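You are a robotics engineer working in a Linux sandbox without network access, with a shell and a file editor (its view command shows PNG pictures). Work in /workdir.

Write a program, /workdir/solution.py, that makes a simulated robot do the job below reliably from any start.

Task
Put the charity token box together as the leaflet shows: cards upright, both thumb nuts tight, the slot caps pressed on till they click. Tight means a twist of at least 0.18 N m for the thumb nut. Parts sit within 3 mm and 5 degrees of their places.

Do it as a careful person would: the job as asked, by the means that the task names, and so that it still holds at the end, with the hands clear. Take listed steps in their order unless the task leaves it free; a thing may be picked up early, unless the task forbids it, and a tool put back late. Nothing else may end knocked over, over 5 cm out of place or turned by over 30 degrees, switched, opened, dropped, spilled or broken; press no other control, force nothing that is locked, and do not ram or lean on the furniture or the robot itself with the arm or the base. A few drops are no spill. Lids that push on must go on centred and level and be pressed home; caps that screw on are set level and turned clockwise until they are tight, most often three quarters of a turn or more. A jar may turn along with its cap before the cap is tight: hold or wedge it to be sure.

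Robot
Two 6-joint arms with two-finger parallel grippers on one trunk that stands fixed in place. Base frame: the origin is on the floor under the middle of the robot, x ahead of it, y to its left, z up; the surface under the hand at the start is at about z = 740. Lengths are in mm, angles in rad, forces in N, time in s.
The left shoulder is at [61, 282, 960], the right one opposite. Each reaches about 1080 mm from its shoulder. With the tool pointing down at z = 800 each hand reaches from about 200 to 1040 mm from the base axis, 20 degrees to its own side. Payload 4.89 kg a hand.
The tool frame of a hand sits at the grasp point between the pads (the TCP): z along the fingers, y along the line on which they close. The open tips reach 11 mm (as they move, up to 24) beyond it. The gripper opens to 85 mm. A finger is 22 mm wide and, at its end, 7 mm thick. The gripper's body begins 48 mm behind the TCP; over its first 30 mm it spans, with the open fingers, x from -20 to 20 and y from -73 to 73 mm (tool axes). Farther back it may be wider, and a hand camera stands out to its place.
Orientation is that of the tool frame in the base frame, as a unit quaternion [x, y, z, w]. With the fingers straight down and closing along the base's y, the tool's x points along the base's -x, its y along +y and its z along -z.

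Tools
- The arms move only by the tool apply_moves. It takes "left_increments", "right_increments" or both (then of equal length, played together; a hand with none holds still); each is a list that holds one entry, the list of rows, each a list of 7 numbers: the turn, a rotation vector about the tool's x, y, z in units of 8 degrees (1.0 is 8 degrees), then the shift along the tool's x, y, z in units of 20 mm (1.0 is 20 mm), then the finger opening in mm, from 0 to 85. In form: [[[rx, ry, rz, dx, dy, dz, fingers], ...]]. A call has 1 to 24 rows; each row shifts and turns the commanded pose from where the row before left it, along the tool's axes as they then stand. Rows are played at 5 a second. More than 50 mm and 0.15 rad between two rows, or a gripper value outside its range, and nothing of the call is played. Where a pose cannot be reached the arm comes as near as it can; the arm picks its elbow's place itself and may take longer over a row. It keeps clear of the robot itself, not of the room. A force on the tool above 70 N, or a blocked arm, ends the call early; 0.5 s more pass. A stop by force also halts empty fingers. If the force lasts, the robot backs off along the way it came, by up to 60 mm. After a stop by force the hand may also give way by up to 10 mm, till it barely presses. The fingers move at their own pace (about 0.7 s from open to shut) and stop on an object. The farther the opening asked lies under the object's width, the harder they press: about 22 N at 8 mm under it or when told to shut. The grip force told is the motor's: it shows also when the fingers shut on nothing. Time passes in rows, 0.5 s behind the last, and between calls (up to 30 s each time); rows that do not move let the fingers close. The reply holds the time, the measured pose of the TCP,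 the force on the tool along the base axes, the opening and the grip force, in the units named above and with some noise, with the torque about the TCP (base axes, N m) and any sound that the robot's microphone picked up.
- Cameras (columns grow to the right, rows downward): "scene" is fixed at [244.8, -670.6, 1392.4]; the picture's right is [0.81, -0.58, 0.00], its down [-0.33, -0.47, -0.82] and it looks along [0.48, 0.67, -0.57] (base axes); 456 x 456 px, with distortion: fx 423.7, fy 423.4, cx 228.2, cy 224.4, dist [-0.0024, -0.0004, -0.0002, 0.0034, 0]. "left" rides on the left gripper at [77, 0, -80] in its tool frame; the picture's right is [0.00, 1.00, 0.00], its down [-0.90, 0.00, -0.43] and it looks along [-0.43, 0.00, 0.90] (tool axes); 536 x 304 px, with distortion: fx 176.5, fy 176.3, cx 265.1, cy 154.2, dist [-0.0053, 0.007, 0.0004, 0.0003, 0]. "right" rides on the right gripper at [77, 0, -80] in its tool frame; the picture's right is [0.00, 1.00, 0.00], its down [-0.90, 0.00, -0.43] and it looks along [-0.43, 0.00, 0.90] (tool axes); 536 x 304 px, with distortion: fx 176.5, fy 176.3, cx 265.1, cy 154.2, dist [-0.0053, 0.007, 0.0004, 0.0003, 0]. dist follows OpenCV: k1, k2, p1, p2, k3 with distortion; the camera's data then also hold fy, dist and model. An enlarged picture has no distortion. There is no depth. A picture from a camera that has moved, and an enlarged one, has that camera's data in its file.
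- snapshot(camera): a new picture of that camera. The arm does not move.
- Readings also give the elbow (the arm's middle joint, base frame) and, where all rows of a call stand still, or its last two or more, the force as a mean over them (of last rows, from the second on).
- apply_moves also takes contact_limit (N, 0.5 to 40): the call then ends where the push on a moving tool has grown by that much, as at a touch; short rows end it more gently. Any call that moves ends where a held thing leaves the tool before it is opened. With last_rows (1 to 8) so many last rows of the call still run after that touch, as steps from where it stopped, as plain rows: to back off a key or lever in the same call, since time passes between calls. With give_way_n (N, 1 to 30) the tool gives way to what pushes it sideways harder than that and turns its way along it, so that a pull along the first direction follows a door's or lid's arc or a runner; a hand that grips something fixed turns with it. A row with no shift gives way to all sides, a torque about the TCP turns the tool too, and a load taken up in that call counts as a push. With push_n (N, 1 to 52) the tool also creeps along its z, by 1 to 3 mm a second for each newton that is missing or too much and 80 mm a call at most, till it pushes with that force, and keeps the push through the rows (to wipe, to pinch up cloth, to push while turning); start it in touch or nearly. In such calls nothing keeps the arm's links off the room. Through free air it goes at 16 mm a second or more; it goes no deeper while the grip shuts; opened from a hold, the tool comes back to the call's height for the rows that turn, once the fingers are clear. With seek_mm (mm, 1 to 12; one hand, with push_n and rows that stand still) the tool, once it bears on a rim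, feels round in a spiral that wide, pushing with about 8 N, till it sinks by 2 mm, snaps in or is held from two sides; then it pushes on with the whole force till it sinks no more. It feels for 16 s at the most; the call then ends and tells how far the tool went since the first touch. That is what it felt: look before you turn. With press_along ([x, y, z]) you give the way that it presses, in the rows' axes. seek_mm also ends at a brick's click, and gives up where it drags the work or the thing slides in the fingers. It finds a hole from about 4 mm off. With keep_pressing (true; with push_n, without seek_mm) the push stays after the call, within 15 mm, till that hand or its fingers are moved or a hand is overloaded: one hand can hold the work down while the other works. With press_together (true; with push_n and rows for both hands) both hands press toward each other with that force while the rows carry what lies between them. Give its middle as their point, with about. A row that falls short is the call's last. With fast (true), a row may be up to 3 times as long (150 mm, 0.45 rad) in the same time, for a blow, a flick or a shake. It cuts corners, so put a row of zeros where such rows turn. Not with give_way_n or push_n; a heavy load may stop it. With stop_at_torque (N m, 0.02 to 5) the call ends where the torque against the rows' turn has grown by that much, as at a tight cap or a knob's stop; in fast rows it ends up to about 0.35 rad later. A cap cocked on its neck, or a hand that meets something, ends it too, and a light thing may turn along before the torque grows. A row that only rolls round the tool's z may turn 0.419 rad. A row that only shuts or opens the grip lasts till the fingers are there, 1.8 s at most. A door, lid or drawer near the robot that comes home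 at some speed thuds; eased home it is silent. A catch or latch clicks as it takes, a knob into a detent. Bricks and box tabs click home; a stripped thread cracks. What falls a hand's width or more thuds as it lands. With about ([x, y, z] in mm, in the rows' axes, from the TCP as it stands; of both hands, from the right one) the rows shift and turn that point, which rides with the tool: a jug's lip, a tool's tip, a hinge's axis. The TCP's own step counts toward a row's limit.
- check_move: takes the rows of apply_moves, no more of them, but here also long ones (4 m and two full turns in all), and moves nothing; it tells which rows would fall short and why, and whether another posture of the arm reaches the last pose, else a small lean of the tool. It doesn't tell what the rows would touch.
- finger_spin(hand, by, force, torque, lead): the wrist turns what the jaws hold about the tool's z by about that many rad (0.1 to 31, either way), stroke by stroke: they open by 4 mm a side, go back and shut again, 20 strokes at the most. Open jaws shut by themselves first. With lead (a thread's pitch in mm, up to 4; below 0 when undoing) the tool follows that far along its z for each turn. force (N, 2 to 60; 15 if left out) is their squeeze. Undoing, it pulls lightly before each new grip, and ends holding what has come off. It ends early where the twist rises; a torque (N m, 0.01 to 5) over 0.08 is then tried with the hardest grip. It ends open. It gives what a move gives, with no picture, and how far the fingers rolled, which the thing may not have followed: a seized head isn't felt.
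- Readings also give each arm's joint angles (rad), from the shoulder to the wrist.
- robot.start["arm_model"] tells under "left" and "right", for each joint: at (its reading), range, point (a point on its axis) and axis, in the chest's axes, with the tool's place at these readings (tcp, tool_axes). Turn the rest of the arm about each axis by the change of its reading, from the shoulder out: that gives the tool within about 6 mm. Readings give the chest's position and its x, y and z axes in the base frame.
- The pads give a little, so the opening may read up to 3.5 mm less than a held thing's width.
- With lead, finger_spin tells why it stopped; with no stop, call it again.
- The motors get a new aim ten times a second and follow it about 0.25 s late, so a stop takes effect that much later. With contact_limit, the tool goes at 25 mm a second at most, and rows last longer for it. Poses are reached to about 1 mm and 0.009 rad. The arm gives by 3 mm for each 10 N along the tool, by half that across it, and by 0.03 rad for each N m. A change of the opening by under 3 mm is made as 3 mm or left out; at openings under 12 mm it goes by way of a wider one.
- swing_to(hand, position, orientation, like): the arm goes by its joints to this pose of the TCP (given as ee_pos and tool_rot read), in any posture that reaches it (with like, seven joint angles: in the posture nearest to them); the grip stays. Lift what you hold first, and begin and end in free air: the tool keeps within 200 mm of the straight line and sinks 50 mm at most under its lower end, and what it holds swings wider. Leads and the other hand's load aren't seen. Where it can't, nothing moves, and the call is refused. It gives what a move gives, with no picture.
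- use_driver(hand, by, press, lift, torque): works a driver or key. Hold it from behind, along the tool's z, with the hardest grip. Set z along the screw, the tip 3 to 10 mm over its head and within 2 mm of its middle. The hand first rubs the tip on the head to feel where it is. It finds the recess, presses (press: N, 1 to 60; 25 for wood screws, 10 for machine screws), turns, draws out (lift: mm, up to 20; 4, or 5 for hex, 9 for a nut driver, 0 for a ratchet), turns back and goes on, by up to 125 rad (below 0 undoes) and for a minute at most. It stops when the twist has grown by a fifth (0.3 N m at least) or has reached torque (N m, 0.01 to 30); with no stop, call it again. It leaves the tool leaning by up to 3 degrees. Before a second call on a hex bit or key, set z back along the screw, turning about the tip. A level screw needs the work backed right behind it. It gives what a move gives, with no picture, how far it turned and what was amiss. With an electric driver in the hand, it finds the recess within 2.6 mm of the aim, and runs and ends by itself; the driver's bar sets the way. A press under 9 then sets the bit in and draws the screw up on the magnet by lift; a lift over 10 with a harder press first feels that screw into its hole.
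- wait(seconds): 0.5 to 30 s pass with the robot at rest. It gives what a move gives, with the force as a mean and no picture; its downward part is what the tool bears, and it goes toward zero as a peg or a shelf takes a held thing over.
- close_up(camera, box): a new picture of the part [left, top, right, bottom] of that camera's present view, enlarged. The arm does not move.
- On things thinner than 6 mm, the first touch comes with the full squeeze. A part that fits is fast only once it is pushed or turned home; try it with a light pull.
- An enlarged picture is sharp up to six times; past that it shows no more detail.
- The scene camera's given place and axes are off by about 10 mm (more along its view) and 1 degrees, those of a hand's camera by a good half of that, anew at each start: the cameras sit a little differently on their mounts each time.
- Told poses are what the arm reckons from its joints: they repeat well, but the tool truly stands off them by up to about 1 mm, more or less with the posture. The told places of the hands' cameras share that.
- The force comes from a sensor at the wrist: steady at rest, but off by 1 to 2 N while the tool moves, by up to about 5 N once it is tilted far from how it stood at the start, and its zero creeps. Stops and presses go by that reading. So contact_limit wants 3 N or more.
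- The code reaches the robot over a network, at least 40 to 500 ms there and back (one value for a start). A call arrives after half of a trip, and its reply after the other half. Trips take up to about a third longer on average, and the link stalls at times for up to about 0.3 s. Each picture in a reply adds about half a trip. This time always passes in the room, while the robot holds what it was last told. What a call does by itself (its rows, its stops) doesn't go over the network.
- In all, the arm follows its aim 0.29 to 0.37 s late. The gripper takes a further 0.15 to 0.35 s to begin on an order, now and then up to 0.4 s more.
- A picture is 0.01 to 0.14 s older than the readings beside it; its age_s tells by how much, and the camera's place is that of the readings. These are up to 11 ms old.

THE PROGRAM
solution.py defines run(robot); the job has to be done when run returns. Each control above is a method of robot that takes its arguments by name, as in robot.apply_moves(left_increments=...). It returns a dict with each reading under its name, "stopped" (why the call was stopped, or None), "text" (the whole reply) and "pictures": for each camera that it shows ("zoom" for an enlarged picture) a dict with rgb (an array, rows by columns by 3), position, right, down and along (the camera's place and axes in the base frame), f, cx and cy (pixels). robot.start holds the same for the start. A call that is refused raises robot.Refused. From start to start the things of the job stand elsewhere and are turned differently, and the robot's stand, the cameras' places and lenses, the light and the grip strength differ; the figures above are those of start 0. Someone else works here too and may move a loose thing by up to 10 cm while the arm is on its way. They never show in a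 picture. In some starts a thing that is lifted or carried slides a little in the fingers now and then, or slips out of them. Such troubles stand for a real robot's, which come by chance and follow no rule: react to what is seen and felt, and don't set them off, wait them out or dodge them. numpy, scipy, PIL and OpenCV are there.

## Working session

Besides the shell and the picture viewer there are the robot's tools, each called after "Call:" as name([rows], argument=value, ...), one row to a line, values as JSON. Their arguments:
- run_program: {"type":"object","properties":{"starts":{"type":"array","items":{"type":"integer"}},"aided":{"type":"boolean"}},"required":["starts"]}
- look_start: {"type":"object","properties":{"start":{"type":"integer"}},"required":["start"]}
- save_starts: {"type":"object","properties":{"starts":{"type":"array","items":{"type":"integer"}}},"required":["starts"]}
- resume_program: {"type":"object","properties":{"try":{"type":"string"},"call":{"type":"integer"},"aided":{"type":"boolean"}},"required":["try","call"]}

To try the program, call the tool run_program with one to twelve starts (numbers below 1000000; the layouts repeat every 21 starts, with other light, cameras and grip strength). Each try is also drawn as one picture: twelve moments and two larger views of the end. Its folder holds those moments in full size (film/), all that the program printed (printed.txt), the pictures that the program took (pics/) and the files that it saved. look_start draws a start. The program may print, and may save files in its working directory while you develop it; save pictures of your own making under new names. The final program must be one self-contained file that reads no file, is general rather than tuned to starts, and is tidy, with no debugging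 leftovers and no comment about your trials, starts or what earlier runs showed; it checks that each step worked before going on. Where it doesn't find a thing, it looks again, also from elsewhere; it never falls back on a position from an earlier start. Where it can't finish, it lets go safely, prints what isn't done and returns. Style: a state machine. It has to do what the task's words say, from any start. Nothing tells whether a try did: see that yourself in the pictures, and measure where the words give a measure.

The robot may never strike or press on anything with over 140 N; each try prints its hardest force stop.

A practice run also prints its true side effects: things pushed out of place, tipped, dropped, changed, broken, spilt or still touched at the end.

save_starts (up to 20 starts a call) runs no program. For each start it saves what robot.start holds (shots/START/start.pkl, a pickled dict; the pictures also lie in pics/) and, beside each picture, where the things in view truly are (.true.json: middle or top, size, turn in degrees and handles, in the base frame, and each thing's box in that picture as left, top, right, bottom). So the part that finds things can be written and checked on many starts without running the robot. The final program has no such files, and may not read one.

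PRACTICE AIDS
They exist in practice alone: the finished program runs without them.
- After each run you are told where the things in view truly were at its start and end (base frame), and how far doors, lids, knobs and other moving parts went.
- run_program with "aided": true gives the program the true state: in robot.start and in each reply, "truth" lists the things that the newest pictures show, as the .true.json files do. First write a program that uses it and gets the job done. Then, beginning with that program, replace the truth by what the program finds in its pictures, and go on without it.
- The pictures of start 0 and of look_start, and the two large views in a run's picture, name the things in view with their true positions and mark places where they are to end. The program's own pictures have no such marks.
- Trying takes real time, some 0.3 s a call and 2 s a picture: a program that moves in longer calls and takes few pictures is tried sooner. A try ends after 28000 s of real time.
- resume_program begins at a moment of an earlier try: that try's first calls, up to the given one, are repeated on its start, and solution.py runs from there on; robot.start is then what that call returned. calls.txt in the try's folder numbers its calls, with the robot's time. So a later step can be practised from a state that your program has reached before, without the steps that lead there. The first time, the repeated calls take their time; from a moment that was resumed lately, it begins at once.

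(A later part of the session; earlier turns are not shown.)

```bash
cd /workdir; cut -c1-230 runs/015_start25/log.txt | head -150
```

```text
  [survey] #0 t=0.0
  [calibrate] #18 t=25.7
    fit BASE green #30 sup=0.92 at=[790.41 -33.15 740.01] d=[-1.59  0.85  0.01] r=[ 0.   -0.    0.69] TRUE-est=[-0.4  0.2 -0.5] yaw0.3 tilt0 mount [ 0.68 -5.79 -2.44] [ 2.25 13.59  5.56]
    fit BASE green #30 sup=0.92 at=[790.41 -33.15 740.  ] d=[-0.  0.  0.] r=[ 0. -0.  0.] TRUE-est=[-0.4  0.2 -0.5] yaw0.3 tilt0 mount [ 0.64 -5.79 -2.43] [ 2.27 13.72  5.56]
    fit BASE green #43 sup=0.92 at=[790.23 -32.91 739.81] d=[-0.18  0.24 -0.19] r=[-0.    0.    0.07] TRUE-est=[-0.2 -0.1 -0.3] yaw0.2 tilt0 mount [ 2.68  7.95 -0.25] [  7.01 -13.34  -0.53]
    fit BASE green #43 sup=0.92 at=[790.23 -32.91 739.81] d=[-0.    0.   -0.19] r=[-0.  0.  0.] TRUE-est=[-0.2 -0.1 -0.3] yaw0.2 tilt0 mount [ 2.7   7.97 -0.25] [  7.07 -13.39  -0.55]
  [take_stock] #43 t=72.7
== blue card from [ 911.92 -316.95  745.  ] right lean 0 w 4 cost 9 cpu 0.0
  [locate] #43 t=72.7
  [pick] #46 t=96.0
    fit CARD blue #48 sup=0.92 at=[ 912.66 -317.23  745.  ] d=[ 0.97 -0.62 -0.  ] r=[-0.    0.    0.42] TRUE-est=[-0.7  0.2  0. ] yaw0.2 tilt0
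    #50 apply_moves t=102.3 ['contact_limit'] p=[913.2, -317.1, 792.4] F=[-0.3, 0.3, -0.3] T=[-0.02, -0.01, 0.02] op=22.3 
  [carry] #51 t=103.9
    fit BASE green #53 sup=0.98 at=[790.26 -33.16 739.99] d=[ 0.03 -0.3   0.  ] r=[ 0.   -0.    0.04] TRUE-est=[-0.3  0.2 -0.5] yaw0.3 tilt0
  [insert] #54 t=110.7
    fit CARD blue #55 sup=1.00 at=[746.14  33.53 782.2 ] d=[-0.16 -0.03  0.2 ] r=[ 0.01 -0.2  -0.03] TRUE-est=[-0.1  0.3  0.8] yaw0.3 tilt0
    fit BASE green #55 sup=0.84 at=[790.24 -33.16 740.  ] d=[-0.01 -0.    0.  ] r=[ 0.   -0.   -0.01] TRUE-est=[-0.2  0.2 -0.5] yaw0.3 tilt0
    #58 apply_moves t=115.8 ['contact_limit'] p=[745.4, 33.4, 806.6] F=[-0.2, 0.0, 0.2] T=[-0.01, -0.01, 0.04] op=4.0 stopped in row 8 (right hand): TOUCH
  [check] #59 t=117.8
    fit CARD blue #62 sup=0.94 at=[745.29  34.18 756.97] d=[-0.15 -0.13 -0.83] r=[ 0.05  0.06 -0.29] TRUE-est=[-0.3 -0.2  1. ] yaw0.6 tilt0
    TRUTH [('token box base', [790.0, -33.0, 809.0], -89.0, 0)]
== yellow card from [ 907.18 -358.24  745.  ] right lean 0 w 4 cost 8 cpu 0.1
  [locate] #62 t=120.7
  [pick] #64 t=124.9
    fit CARD yellow #66 sup=0.97 at=[ 906.83 -358.95  745.  ] d=[-0.39 -0.13 -0.  ] r=[-0.    0.   -0.22] TRUE-est=[ 0.2 -0.1  0. ] yaw0.0 tilt0
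    #68 apply_moves t=131.2 ['contact_limit'] p=[907.1, -359.1, 792.9] F=[0.2, 0.2, -0.5] T=[-0.03, 0.04, 0.03] op=22.3 
  [carry] #69 t=132.7
    fit BASE green #71 sup=0.94 at=[790.28 -33.08 740.  ] d=[0.04 0.08 0.  ] r=[-0.    0.   -0.09] TRUE-est=[-0.3  0.1 -0.5] yaw0.4 tilt0
  [insert] #72 t=139.3
    fit CARD yellow #73 sup=1.00 at=[746.63 -33.17 783.51] d=[-0.43 -0.12 -0.42] r=[-0.03 -0.46 -0.16] TRUE-est=[ 0.5  0.4 -1.5] yaw0.1 tilt0
    fit BASE green #73 sup=0.88 at=[790.49 -33.08 740.  ] d=[0.22 0.   0.01] r=[-0. -0.  0.] TRUE-est=[-0.5  0.1 -0.5] yaw0.4 tilt0
    #76 apply_moves t=144.6 ['contact_limit'] p=[746.7, -33.4, 806.3] F=[-0.1, -0.2, 0.0] T=[0.01, 0.01, 0.01] op=4.0 stopped in row 8 (right hand): TOUCH
  [check] #77 t=146.5
    fit CARD yellow #80 sup=0.94 at=[747.84 -33.23 758.11] d=[1.35 0.3  0.3 ] r=[ 0.18 -1.37 -0.3 ] TRUE-est=[-0.2  0.3 -0.1] yaw-0.3 tilt0
    TRUTH [('token box base', [790.0, -33.0, 809.0], -89.0, 0)]
== red card from [ 917.33 -274.    745.  ] right lean 0 w 4 cost 9 cpu 0.1
  [locate] #80 t=149.2
  [pick] #82 t=153.7
    fit CARD red #84 sup=0.98 at=[ 917.12 -275.64  745.  ] d=[-0.21 -0.13 -0.  ] r=[-0.   -0.    0.31] TRUE-est=[-0.1  0.6  0. ] yaw0.1 tilt0
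    #86 apply_moves t=160.1 ['contact_limit'] p=[916.9, -275.9, 793.1] F=[0.1, 0.0, -0.1] T=[0.01, 0.02, 0.03] op=22.3 
  [carry] #87 t=161.6
    fit BASE green #89 sup=0.98 at=[790.65 -32.84 740.  ] d=[0.15 0.24 0.  ] r=[-0.   -0.    0.09] TRUE-est=[-0.6 -0.2 -0.5] yaw0.3 tilt0
  [insert] #90 t=168.6
    fit CARD red #91 sup=1.00 at=[ 747.49 -100.79  782.31] d=[-0.37 -0.17 -0.21] r=[-0.05 -0.4  -0.23] TRUE-est=[ 0.4 -0.  -0.3] yaw-0.2 tilt0
    fit BASE green #91 sup=0.79 at=[790.8  -32.84 740.01] d=[0.16 0.   0.  ] r=[-0.   -0.   -0.03] TRUE-est=[-0.8 -0.2 -0.5] yaw0.4 tilt0
    #94 apply_moves t=172.7 ['contact_limit'] p=[747.8, -101.6, 815.2] F=[0.2, 0.0, -0.5] T=[0.03, 0.08, 0.0] op=4.0 stopped in row 4 (right hand): TOUCH
  [insert] #95 t=173.6
    fit CARD red #96 sup=1.00 at=[ 747.49 -102.11  778.46] d=[-0.35  0.18  0.14] r=[-0.08 -0.19  0.16] TRUE-est=[ 0.5  0.1 -0.5] yaw-0.5 tilt0
    fit BASE green #96 sup=0.85 at=[790.43 -32.84 740.01] d=[-0.37 -0.    0.  ] r=[-0.   -0.   -0.01] TRUE-est=[-0.4 -0.2 -0.5] yaw0.4 tilt0
    #99 apply_moves t=178.6 ['contact_limit'] p=[747.4, -101.6, 806.0] F=[0.2, 0.4, -0.2] T=[-0.04, 0.06, 0.01] op=4.0 stopped in row 8 (right hand): TOUCH
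  [check] #100 t=179.9
    fit CARD red #103 sup=0.93 at=[ 747.69 -101.38  757.86] d=[ 0.51 -0.05  0.05] r=[ 0.14 -0.04 -0.13] TRUE-est=[-0.7  0.4  0.1] yaw0.5 tilt0
    TRUTH [('token box base', [790.0, -33.0, 809.0], -89.0, 0)]
== tube behind the red card from [648.13  85.39 740.  ] right lean 0 w 50 cost 8 cpu 1.8
  [locate] #103 t=182.6
  [pick] #105 t=187.8
    fit TUBE clear #107 sup=0.86 at=[648.    85.05 740.  ] d=[ 0.02  0.12 -0.  ] r=[ 0.   -0.    2.91] TRUE-est=[ 0.  -0.  -0.3] yaw0.0 tilt0
    #109 apply_moves t=194.0 ['contact_limit'] p=[648.1, 85.5, 831.7] F=[0.4, 0.3, -0.1] T=[-0.04, 0.06, 0.02] op=68.4 
  [carry] #110 t=195.5
    fit BASE green #112 sup=0.86 at=[790.39 -32.79 740.01] d=[-0.05  0.05 -0.  ] r=[-0.   -0.    0.05] TRUE-est=[-0.4 -0.2 -0.5] yaw0.3 tilt0
  [insert] #113 t=200.5
    fit TUBE clear #114 sup=0.63 at=[809.67 -98.16 784.39] d=[-0.06  0.17  0.5 ] r=[-0.1  -0.06 -0.02] TRUE-est=[-0.5 -0.3  0.3] yaw0.0 tilt0
    fit BASE green #114 sup=0.72 at=[790.47 -32.75 740.01] d=[0.08 0.04 0.  ] r=[0.   0.   0.01] TRUE-est=[-0.5 -0.2 -0.5] yaw0.3 tilt0
    #117 apply_moves t=206.0 ['contact_limit'] p=[809.9, -100.4, 849.9] F=[0.5, 0.3, 0.2] T=[0.0, 0.03, 0.03] op=49.2 stopped in row 8 (right hand): TOUCH
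  [check] #118 t=207.3
    fit TUBE clear #121 sup=0.77 at=[ 809.7  -100.48  757.47] d=[ 0.4   0.05 -0.33] r=[ 0.31 -0.29  0.09] TRUE-est=[-0.4 -0.2  0.2] yaw-0.0 tilt0
    TRUTH [('token box base', [790.0, -33.0, 809.0], -89.0, 0)]
== tube behind the yellow card from [689.71 266.52 740.  ] left lean 0 w 50 cost 7 cpu 1.0
  [locate] #121 t=209.8
  [pick] #124 t=217.5
    fit TUBE clear #126 sup=0.93 at=[688.77 265.88 740.  ] d=[ 0.09 -0.37 -0.01] r=[ 0.   -0.   11.53] TRUE-est=[ 0.2  0.1 -0.3] yaw0.0 tilt0
    #128 apply_moves t=224.1 ['contact_limit'] p=[688.8, 266.4, 830.2] F=[0.1, 0.7, -0.3] T=[-0.11, 0.05, -0.02] op=68.4 
  [carry] #129 t=225.7
    fit BASE green #131 sup=0.82 at=[790.09 -32.69 740.01] d=[-0.38  0.06 -0.  ] r=[-0.    0.    0.02] TRUE-est=[-0.1 -0.3 -0.5] yaw0.3 tilt0
  [insert] #132 t=231.4
    fit TUBE clear #133 sup=0.62 at=[808.27 -33.45 783.26] d=[-0.83  0.58  0.84] r=[ 0.08 -0.64  0.01] TRUE-est=[ 0.  -0.3  0.4] yaw0.0 tilt0
    fit BASE green #133 sup=0.73 at=[790.37 -32.69 740.  ] d=[ 0.29  0.   -0.  ] r=[0.   0.   0.02] TRUE-est=[-0.4 -0.3 -0.5] yaw0.3 tilt0
    #136 apply_moves t=236.3 ['contact_limit'] p=[808.8, -32.6, 849.0] F=[-0.8, 1.0, 4.1] T=[-0.05, 0.11, -0.03] op=49.6 
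  [check] #137 t=238.1
    fit TUBE clear #140 sup=0.52 at=[809.01 -32.66 756.96] d=[ 0.64 -0.21 -0.85] r=[-0.21 -0.19 -0.2 ] TRUE-est=[0.2 0.5 0.7] yaw0.0 tilt0
    TRUTH [('token box base', [790.0, -33.0, 809.0], -89.0, 0)]
== tube behind the blue card from [797.29 235.95 740.  ] left lean 0 w 50 cost 8 cpu 1.4
  [locate] #140 t=240.6
  [pick] #142 t=245.2
    fit TUBE clear #144 sup=0.95 at=[797.29 235.65 740.  ] d=[-0.12 -0.34 -0.01] r=[-0.   -0.    1.29] TRUE-est=[-0.3  0.4 -0.3] yaw0.0 tilt0
    #146 apply_moves t=251.2 ['contact_limit'] p=[797.2, 235.5, 830.3] F=[0.0, 1.1, 0.1] T=[-0.12, 0.06, -0.03] op=68.4 
  [carry] #147 t=252.8
    fit BASE green #149 sup=0.77 at=[790.26 -33.12 740.  ] d=[-0.12 -0.43 -0.  ] r=[ 0.    0.   -0.07] TRUE-est=[-0.3  0.1 -0.5] yaw0.3 tilt0
  [insert] #150 t=258.3
    fit TUBE clear #151 sup=0.40 at=[807.88  36.27 783.81] d=[-0.43  0.32  0.59] r=[-0.16  0.01 -0.02] TRUE-est=[0.2 0.1 0.9] yaw0.0 tilt0
    fit BASE green #151 sup=0.65 at=[790.33 -33.12 740.  ] d=[ 0.07  0.   -0.  ] r=[-0.    0.    0.13] TRUE-est=[-0.3  0.1 -0.5] yaw0.2 tilt0
    #154 apply_moves t=263.8 ['contact_limit'] p=[807.3, 35.7, 848.5] F=[0.0, 1.0, 0.7] T=[-0.08, 0.03, -0.01] op=49.6 stopped in row 8 (left hand): TOUCH
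  [check] #155 t=265.0
    fit TUBE clear #158 sup=0.49 at=[808.06  35.22 757.5 ] d=[ 0.69  0.09 -0.3 ] r=[-0.08 -0.22  0.  ] TRUE-est=[-0.9 -0.3  0.2] yaw0.0 tilt0
    TRUTH [('token box base', [790.0, -33.0, 809.0], -89.0, 0)]
== top plate from [916.94  73.7  739.98] left lean 5 w 61 cost 63 cpu 0.1
  [locate] #158 t=267.5
  [pick] #160 t=270.0
    fit PLATE white #162 sup=0.98 at=[917.61  73.03 739.97] d=[ 0.2  -0.26 -0.01] r=[0.   0.   0.03] TRUE-est=[ 0.4 -0.   0. ] yaw-0.2 tilt0
    #164 apply_moves t=275.4 ['contact_limit'] p=[917.2, 73.8, 762.2] F=[0.2, 0.6, 0.3] T=[-0.05, 0.07, -0.02] op=79.2 
  [carry] #165 t=277.0
    fit BASE green #167 sup=0.49 at=[789.83 -32.78 740.  ] d=[-0.49  0.33  0.  ] r=[-0.   -0.   -0.19] TRUE-est=[ 0.2 -0.2 -0.5] yaw0.4 tilt0
  [insert] #168 t=282.8
    fit PLATE white #169 sup=0.93 at=[807.8  -32.87 894.35] d=[-0.09 -0.33 -0.37] r=[-0.09  0.08 -0.09] TRUE-est=[ 0.2 -0.1  0.6] yaw0.3 tilt0
    #172 apply_moves t=289.4 ['contact_limit'] p=[808.1, -32.1, 878.4] F=[0.0, 0.5, 0.1] T=[-0.08, 0.08, -0.01] op=60.8 stopped in row 15 (left hand): TOUCH
  [check] #173 t=290.8
    fit PLATE white #176 sup=0.97 at=[808.12 -33.23 856.12] d=[ 0.29 -0.64  0.12] r=[ 0.18  0.45 -0.01] TRUE-est=[-0.2  0.2 -0.1] yaw0.4 tilt0
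    TRUTH [('token box base', [790.0, -33.0, 809.0], -89.0, 0)]
== left thumb nut from [668.28 -40.41 740.  ] left lean 0 w 27.5 cost 19 cpu 0.6
  [locate] #176 t=293.1
  [pick] #178 t=296.9
    fit NUT black #180 sup=0.83 at=[668.26 -40.75 740.  ] d=[ 0.37 -0.65  0.  ] r=[ -0.    -0.   -17.29] TRUE-est=[-0.3 -0.2 -0.5] yaw-0.0 tilt0
    #182 apply_moves t=303.2 ['contact_limit'] p=[668.1, -40.2, 766.3] F=[0.0, 0.4, 0.1] T=[-0.02, 0.04, 0.0] op=45.1 
  [carry] #183 t=304.8
    fit PLATE white #185 sup=0.76 at=[808.37 -32.78 856.  ] d=[ 0.54 -0.19 -0.  ] r=[ 0.    0.   -0.04] TRUE-est=[-0.4 -0.2  0. ] yaw0.4 tilt0
  [insert] #186 t=309.6
    fit NUT black #187 sup=1.00 at=[805.75 102.64 896.56] d=[ 1.08 -0.05 -1.36] r=[0.03 0.92 0.01] TRUE-est=[ 1.1 -0.6 -1.1] yaw-0.0 tilt0
    fit PLATE white #187 sup=0.81 at=[808.66 -32.71 856.  ] d=[0.29 0.07 0.  ] r=[ 0.   0.  -0.1] TRUE-est=[-0.7 -0.3  0. ] yaw0.5 tilt0
    #190 apply_moves t=314.0 ['contact_limit'] p=[808.0, 102.7, 905.0] F=[-0.1, 0.1, 0.1] T=[0.04, 0.11, -0.01] op=28.1 stopped in row 4 (left hand): TOUCH
  [insert] #191 t=314.9
    fit NUT black #192 sup=1.00 at=[807.29 102.99 890.93] d=[ 0.62  0.45 -0.2 ] r=[-0.    0.62  0.01] TRUE-est=[ 0.7  0.  -1.4] yaw-0.0 tilt1
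    fit PLATE white #192 sup=0.75 at=[808.56 -32.58 856.  ] d=[-0.09  0.13  0.  ] r=[0.   0.   0.04] TRUE-est=[-0.6 -0.4  0. ] yaw0.5 tilt0
    #195 apply_moves t=318.9 ['contact_limit'] p=[807.2, 102.2, 904.9] F=[0.0, 0.5, 0.4] T=[-0.06, 0.11, 0.0] op=28.1 stopped in row 4 (left hand): TOUCH
  [insert] #196 t=319.8
    fit NUT black #197 sup=1.00 at=[807.84 102.13 890.73] d=[-0.38 -0.29 -0.09] r=[ 0.02  0.16 -0.02] TRUE-est=[ 1.1 -0.1 -1.2] yaw-0.0 tilt1
    fit PLATE white #197 sup=0.68 at=[808.9  -32.57 856.  ] d=[0.33 0.01 0.  ] r=[ 0.    0.   -0.01] TRUE-est=[-0.9 -0.4  0. ] yaw0.5 tilt0
    #200 apply_moves t=323.7 ['contact_limit'] p=[808.4, 102.7, 905.9] F=[-0.2, 0.9, 0.4] T=[-0.1, 0.05, -0.02] op=28.1 stopped in row 4 (left hand): TOUCH
  [insert] #201 t=324.6
    fit NUT black #202 sup=1.00 at=[807.05 102.51 890.33] d=[ 0.18 -0.07 -0.1 ] r=[ 0.   -0.23  0.01] TRUE-est=[ 0.9 -0.5 -0.8] yaw-0.0 tilt1
    fit PLATE white #202 sup=0.67 at=[808.63 -32.5  856.  ] d=[-0.27  0.07 -0.  ] r=[0.  0.  0.1] TRUE-est=[-0.6 -0.5  0. ] yaw0.4 tilt0
    #205 apply_moves t=328.4 ['contact_limit'] p=[808.4, 102.5, 905.6] F=[0.0, 0.4, 0.7] T=[-0.03, 0.07, -0.01] op=28.1 stopped in row 4 (left hand): TOUCH
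  [insert] #206 t=329.4
    fit NUT black #207 sup=1.00 at=[806.95 102.44 891.02] d=[-0.47  0.11  0.42] r=[0.02 0.14 0.  ] TRUE-est=[ 1.  -0.4 -1.5] yaw-0.0 tilt1
    fit PLATE white #207 sup=0.73 at=[808.88 -32.6  856.  ] d=[ 0.25 -0.1   0.  ] r=[0.   0.   0.02] TRUE-est=[-0.9 -0.4  0. ] yaw0.4 tilt0
    #210 apply_moves t=333.5 ['contact_limit'] p=[807.4, 102.9, 905.1] F=[0.5, 0.3, -0.1] T=[-0.01, 0.09, -0.02] op=28.1 stopped in row 4 (left hand): TOUCH
  [insert] #211 t=334.4
    fit NUT black #212 sup=1.00 at=[807.08 102.94 890.6 ] d=[-0.1   0.13  0.02] r=[ 0.    0.24 -0.  ] TRUE-est=[ 0.8  0.1 -1.1] yaw-0.0 tilt1
    fit PLATE white #212 sup=0.73 at=[808.97 -32.56 856.  ] d=[0.09 0.04 0.  ] r=[ 0.  0. -0.] TRUE-est=[-1.  -0.4  0. ] yaw0.4 tilt0
    #215 apply_moves t=338.4 ['contact_limit'] p=[807.3, 102.6, 904.8] F=[0.2, 0.2, -0.1] T=[-0.01, 0.12, 0.01] op=28.1 stopped in row 4 (left hand): TOUCH
  [insert] #216 t=339.4
    fit NUT black #217 sup=1.00 at=[806.87 102.87 891.02] d=[ 0.2  -0.06 -0.13] r=[ 0.   -0.41  0.01] TRUE-est=[ 1.2 -0.8 -1.5] yaw-0.0 tilt1
    fit PLATE white #217 sup=0.70 at=[808.67 -32.32 856.  ] d=[-0.3   0.23 -0.  ] r=[ 0.    0.   -0.08] TRUE-est=[-0.7 -0.7  0. ] yaw0.5 tilt0
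    #220 apply_moves t=343.5 ['contact_limit'] p=[807.0, 102.5, 904.1] F=[-0.3, 0.3, 0.7] T=[0.01, 0.11, -0.03] op=28.1 stopped in row 4 (left hand): TOUCH
  [insert] #221 t=344.5
    fit NUT black #222 sup=1.00 at=[807.89 102.46 891.  ] d=[-0.01 -0.24 -0.38] r=[ 0.    0.41 -0.01] TRUE-est=[ 1.  -0.5 -1.5] yaw-0.0 tilt1
    fit PLATE white #222 sup=0.75 at=[808.9  -32.51 856.  ] d=[ 0.23 -0.19  0.  ] r=[0.   0.   0.01] TRUE-est=[-0.9 -0.5  0. ] yaw0.4 tilt0
    #225 apply_moves t=348.5 ['contact_limit'] p=[808.0, 102.5, 905.5] F=[0.2, 0.3, 0.4] T=[0.0, 0.11, -0.01] op=28.1 stopped in row 4 (left hand): TOUCH
  [insert] #226 t=349.4
    fit NUT black #227 sup=1.00 at=[806.89 102.88 890.45] d=[0.21 0.5  0.55] r=[-0.   -0.2   0.01] TRUE-est=[ 1.1 -0.8 -0.9] yaw-0.0 tilt1
    fit PLATE white #227 sup=0.72 at=[808.69 -32.26 856.  ] d=[-0.22  0.26 -0.  ] r=[ 0.  0. -0.] TRUE-est=[-0.7 -0.7  0. ] yaw0.4 tilt0
```

```bash
cd /workdir && cat dev/src/p1_geom.py dev/src/p2_arm.py
```

```text
"""Puts the charity token box together: cards, tubes, top plate, thumb nuts, slot caps.

The hand cameras find the parts by colour and measure them by their edges. Each part is planned,
picked, measured in the fingers, set in under a force limit and looked at again. Parts that no
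arm can take straight to their place are first moved to a free spot. `Job` is the state machine.

Lengths are in mm, angles in rad, forces in N; places are in the robot's base frame.
"""
from dataclasses import dataclass
from functools import cache

import cv2
import numpy as np
from scipy import ndimage
from scipy.spatial.transform import Rotation

deg = np.radians

TABLE = 740.0                       # height of the table top
AREA = (520, 1200, -720, 800)       # x and y range of the table that is searched
CLEAR = TABLE + 160                 # all that travels stays above this height
UP = np.array([0.0, 0.0, 1.0])
DOWN = np.diag([-1.0, 1.0, -1.0])   # tool pointing down, camera on the robot's side


# ---------------------------------------------------------------------------------- geometry

def turn(rotvec):
    return Rotation.from_rotvec(rotvec).as_matrix()


def rotvec(R):
    return Rotation.from_matrix(R).as_rotvec()


def spin(angle):
    c, s = np.cos(angle), np.sin(angle)
    return np.array([[c, -s, 0], [s, c, 0], [0, 0, 1]])


def wrap(angle, period=2 * np.pi):
    return (angle + period / 2) % period - period / 2


def swing(a, b):
    """The shortest turn from direction a to direction b, as a rotation vector."""
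    axis = np.cross(a, b)
    size = np.linalg.norm(axis)
    return axis * np.arctan2(size, a @ b) / max(size, 1e-12)


class Pose:
    """A place p and an orientation R. Calling it carries points into the outer frame."""

    def __init__(self, p=(0, 0, 0), R=np.eye(3)):
        self.p, self.R = np.array(p, float), np.array(R, float)

    def __matmul__(self, other):
        return Pose(self(other.p), self.R @ other.R)

    def __call__(self, points):
        return np.asarray(points) @ self.R.T + self.p

    def inverse(self):
        return Pose(-self.p @ self.R, self.R.T)

    def shifted(self, by):
        return Pose(self.p + by, self.R)

    def raised(self, by):
        return self.shifted(by * UP)

    def turned(self, by):
        return Pose(self.p, turn(by) @ self.R)

    @property
    def yaw(self):
        return np.arctan2(self.R[1, 0], self.R[0, 0])

    @property
    def tilt(self):
        return np.arccos(np.clip(self.R[2, 2], -1, 1))


def circle(radius, x=0.0, y=0.0, corners=48):
    a = np.linspace(0, 2 * np.pi, corners, endpoint=False)
    return np.c_[x + radius * np.cos(a), y + radius * np.sin(a)]


def oblong(length, width, x=0.0, y=0.0):
    return np.array([[1, 1], [-1, 1], [-1, -1], [1, -1]]) * [length / 2, width / 2] + [x, y]


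def prism(outline, *heights):
    """The corners of a flat outline at each of the heights."""
    return np.vstack([np.c_[outline, np.full(len(outline), z)] for z in heights])


def block(xs, ys, zs):
    return np.array([[x, y, z] for x in xs for y in ys for z in zs], float)


def hull(points):
    """Indices of the convex hull of points in a plane, in order."""
    return cv2.convexHull(np.float32(points), returnPoints=False).ravel()


# -------------------------------------------------------------------------------------- arms

def fingertip(opening):
    """How far the fingertips reach beyond the TCP."""
    return np.interp(opening, [0, 10, 28, 50, 60, 72, 85], [24, 24.2, 23.6, 20.9, 19, 15.7, 11])


def finger_blocks(opening):
    """Pads, their backings and the links of both fingers as x, y, z ranges in the tool frame."""
    w, tip = opening / 2, fingertip(opening)
    one = [((-11, 11), (w, w + 7), (tip - 38, tip)),
           ((-8, 8), (w, w + 13), (tip - 40, tip - 6)),
           ((-14, 14), (w, w + 20), (tip - 56, tip - 32)),
           ((-14, 14), (w, w + 31), (tip - 62, tip - 40))]
    return [(xs, (side * ys[0], side * ys[1]), zs) for xs, ys, zs in one for side in (1, -1)]


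BODY_BLOCKS = [((-22, 22), (-55, 55), (-70, -46)),      # palm
               ((-24, 24), (-76, 76), (-105, -62)),     # knuckles
               ((-60, 42), (-42, 42), (-190, -72)),     # housing
               ((42, 104), (-24, 24), (-132, -71))]     # camera
NOTHING = np.empty((0, 3))
CAMERA = Pose([77, 0, -80], turn([0, -deg(25.5), 0]) @ spin(deg(90)))   # in the tool frame


@cache
def hand_points(opening):
    """Points all through the hand, in the tool frame."""
    return np.vstack([block(*(np.linspace(a, b, int(abs(b - a) / spacing) + 2) for a, b in ranges))
                      for blocks, spacing in ((finger_blocks(opening), 9), (BODY_BLOCKS, 17))
                      for ranges in blocks])


class Arm:
    """One arm: what it can reach, how it moves and what its camera sees."""

    STRETCH = 812       # farthest distance from the shoulder to the first wrist joint
    ROLL = 2.8          # farthest roll of the tool from the arm's plane

    def __init__(self, link, side):
        self.link, self.side = link, side
        self.sign = 1 if side == "left" else -1
        self.shoulder = np.add(link.reading["chest position"], [60, 420 * self.sign, 0])
        self.home = Pose([500, 520 * self.sign, 1060], DOWN)
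        self.lens = link.robot.start["pictures"][side]
        self.mount = Pose()     # the camera's true place in the frame of its told place
        self.asked = 85.0       # the opening last asked for
        self.load = NOTHING     # corners of what it holds, in the tool frame

    def read(self, name):
        return self.link.reading[f"{self.side}_{name}"]

    @property
    def pose(self):
        return Pose(self.read("ee_pos"), Rotation.from_quat(self.read("tool_rot")).as_matrix())

    def posture(self, p, R):
        """For tool poses: the wrist's three joints from the hand inward, and the tool's roll."""
        outer = p - 242 * R[..., 2]
        x, y, _ = np.moveaxis(outer - self.shoulder, -1, 0)
        bearing = np.arctan2(y, x) + self.sign * np.arcsin(134 / np.maximum(np.hypot(x, y), 134))
        across = np.stack([-np.sin(bearing), np.cos(bearing), 0 * bearing], axis=-1)
        ahead = np.cross(R[..., 2], across)
        ahead /= np.linalg.norm(ahead, axis=-1, keepdims=True)
        middle = outer - 100 * ahead
        roll = np.arctan2(-np.sum(R[..., 1] * ahead, -1), -np.sum(R[..., 0] * ahead, -1))
        return (outer, middle, middle + 134 * self.sign * across), roll

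    def stretch(self, p, R):
        return np.linalg.norm(self.posture(p, R)[0][2] - self.shoulder, axis=-1)

    def bearing(self, point):
        """The yaw at which the tool is not rolled when it points down at the point."""
        return -self.posture(point, DOWN)[1]

    def angles(self, tool):
        """The tool's yaw, counted the way the wrist can get there, and its lean as a turn."""
        lean = swing(-UP, tool.R[:, 2])
        about = self.bearing(tool.p) + self.posture(tool.p, tool.R)[1]
        return about + wrap(Pose(R=turn(-lean) @ tool.R @ DOWN).yaw - about), lean

    def outward(self, point):
        """The axis about which the tool leans away from the shoulder."""
        x, y, _ = point - self.shoulder
        return np.array([y, -x, 0]) / np.hypot(x, y)

    def eased(self, tool):
        """The pose, leaning outward and then drawn in as far as it takes to reach it."""
        axis = self.outward(tool.p)
        while (stretch := self.stretch(tool.p, tool.R)) > self.STRETCH:
            leaning = tool.turned(axis * deg(0.5))
            if self.stretch(leaning.p, leaning.R) < stretch - 0.3:
                tool = leaning
            else:
                tool = tool.shifted(np.cross(axis, UP) * 3)
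        return tool

    def between(self, start, end, step=45):
        """Reachable poses one row apart from start to end."""
        (yaw0, lean0), (yaw1, lean1) = self.angles(start), self.angles(end)
        turning = np.linalg.norm(lean1 - lean0 + (yaw1 - yaw0) * UP)
        count = int(max(np.linalg.norm(end.p - start.p) / step, turning / 0.13)) + 1
        return [self.eased(Pose(start.p + t * (end.p - start.p),
                                turn(lean0 + t * (lean1 - lean0))
                                @ spin(yaw0 + t * (yaw1 - yaw0)) @ DOWN))
                for t in np.arange(1, count + 1) / count]

    def play(self, rows, **options):
        rows = [[float(v) for v in row] + [float(self.asked)] for row in rows]
        return self.link.call("apply_moves", **{f"{self.side}_increments": [rows]}, **options)

    def follow(self, poses, **options):
        """Moves through the poses; tells why it stopped early, if it did."""
        rows, last = [], self.pose
        for pose in poses:
            roll = rotvec(last.R.T @ pose.R)
            count = int(max(np.linalg.norm(roll) / 0.145, np.linalg.norm(pose.p - last.p) / 49)) + 1
            for i in range(count):
                axes = last.R @ turn(roll * i / count)
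                rows.append(np.r_[roll / deg(8), (pose.p - last.p) @ axes / 20] / count)
            last = pose
        for first in range(0, len(rows), 24):
            stopped = self.play(rows[first:first + 24], **options)["stopped"]
            if stopped:
                return stopped
        return None

    def move(self, goal, step=45, **options):
        return self.follow(self.between(self.pose, goal, step), **options)

    def aloft(self, tool):
        """The pose, raised till the hand and what it holds are clear of all on the table."""
        lowest = self.eased(tool)(np.r_[hand_points(0.0), self.load])[:, 2].min()
        return tool.raised(max(0.0, CLEAR - lowest))

    def travel(self, goal):
        """Goes up, across and down to the goal."""
        corners = [self.pose, self.aloft(self.pose), self.aloft(goal), goal]
        return self.follow([pose for a, b in zip(corners, corners[1:])
                            for pose in self.between(a, b)])

    def grip(self, opening):
        """Asks for an opening and tells the opening that the fingers came to."""
        self.asked = min(opening, 85.0)
        self.play([np.zeros(6)])
        return self.read("opening")

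    def viewpoint(self, point, distance, roll=0.0, lean=0.0):
        """A pose that has the point in the part of the picture that the fingers leave free."""
        axis, yaw = self.outward(point), self.bearing(point) + np.clip(roll, -2.6, 2.6)
        for angle in np.arange(lean, deg(60), deg(1)):
            R = turn(axis * angle) @ spin(yaw) @ DOWN
            tool = Pose(point - R @ (CAMERA.p + distance * np.array([-0.2, 0, 0.98])), R)
            if self.stretch(tool.p, tool.R) <= self.STRETCH:
                break
        return self.eased(tool)

    def look(self, points=None):
        """An enlarged picture that takes in the points, or a wide one."""
        height, width = self.lens["rgb"].shape[:2]
        middle, half = np.array([width / 2, 0.0]), 0.32 * width
        if points is not None:
            rays = (self.pose @ CAMERA @ self.mount).inverse()(points)
            pixels = rays[:, :2] / np.maximum(rays[:, 2:], 1) * self.lens["f"]
            pixels = np.clip(pixels + [self.lens["cx"], self.lens["cy"]], 0, [width, height])
            middle = (pixels.min(0) + pixels.max(0)) / 2
            half = np.clip(np.max(np.ptp(pixels, axis=0) * [1, width / height]) / 2, 50, width / 2)
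        half = half * np.array([1, height / width])
        middle = np.clip(middle, half, [width, height] - half)
        box = [int(round(v)) for v in (*(middle - half), *(middle + half))]
        return View(self, self.link.call("close_up", camera=self.side, box=box)["pictures"]["zoom"])


class Link:
    """The calls to the robot, and its newest readings."""

    def __init__(self, robot):
        self.robot, self.reading = robot, robot.start
        self.heard = []

    def call(self, name, **arguments):
        reply = getattr(self.robot, name)(**arguments)
        if "left_ee_pos" in reply:
            self.reading = reply
        if reply.get("heard"):
            self.heard.append(str(reply["heard"]))
        return reply
```

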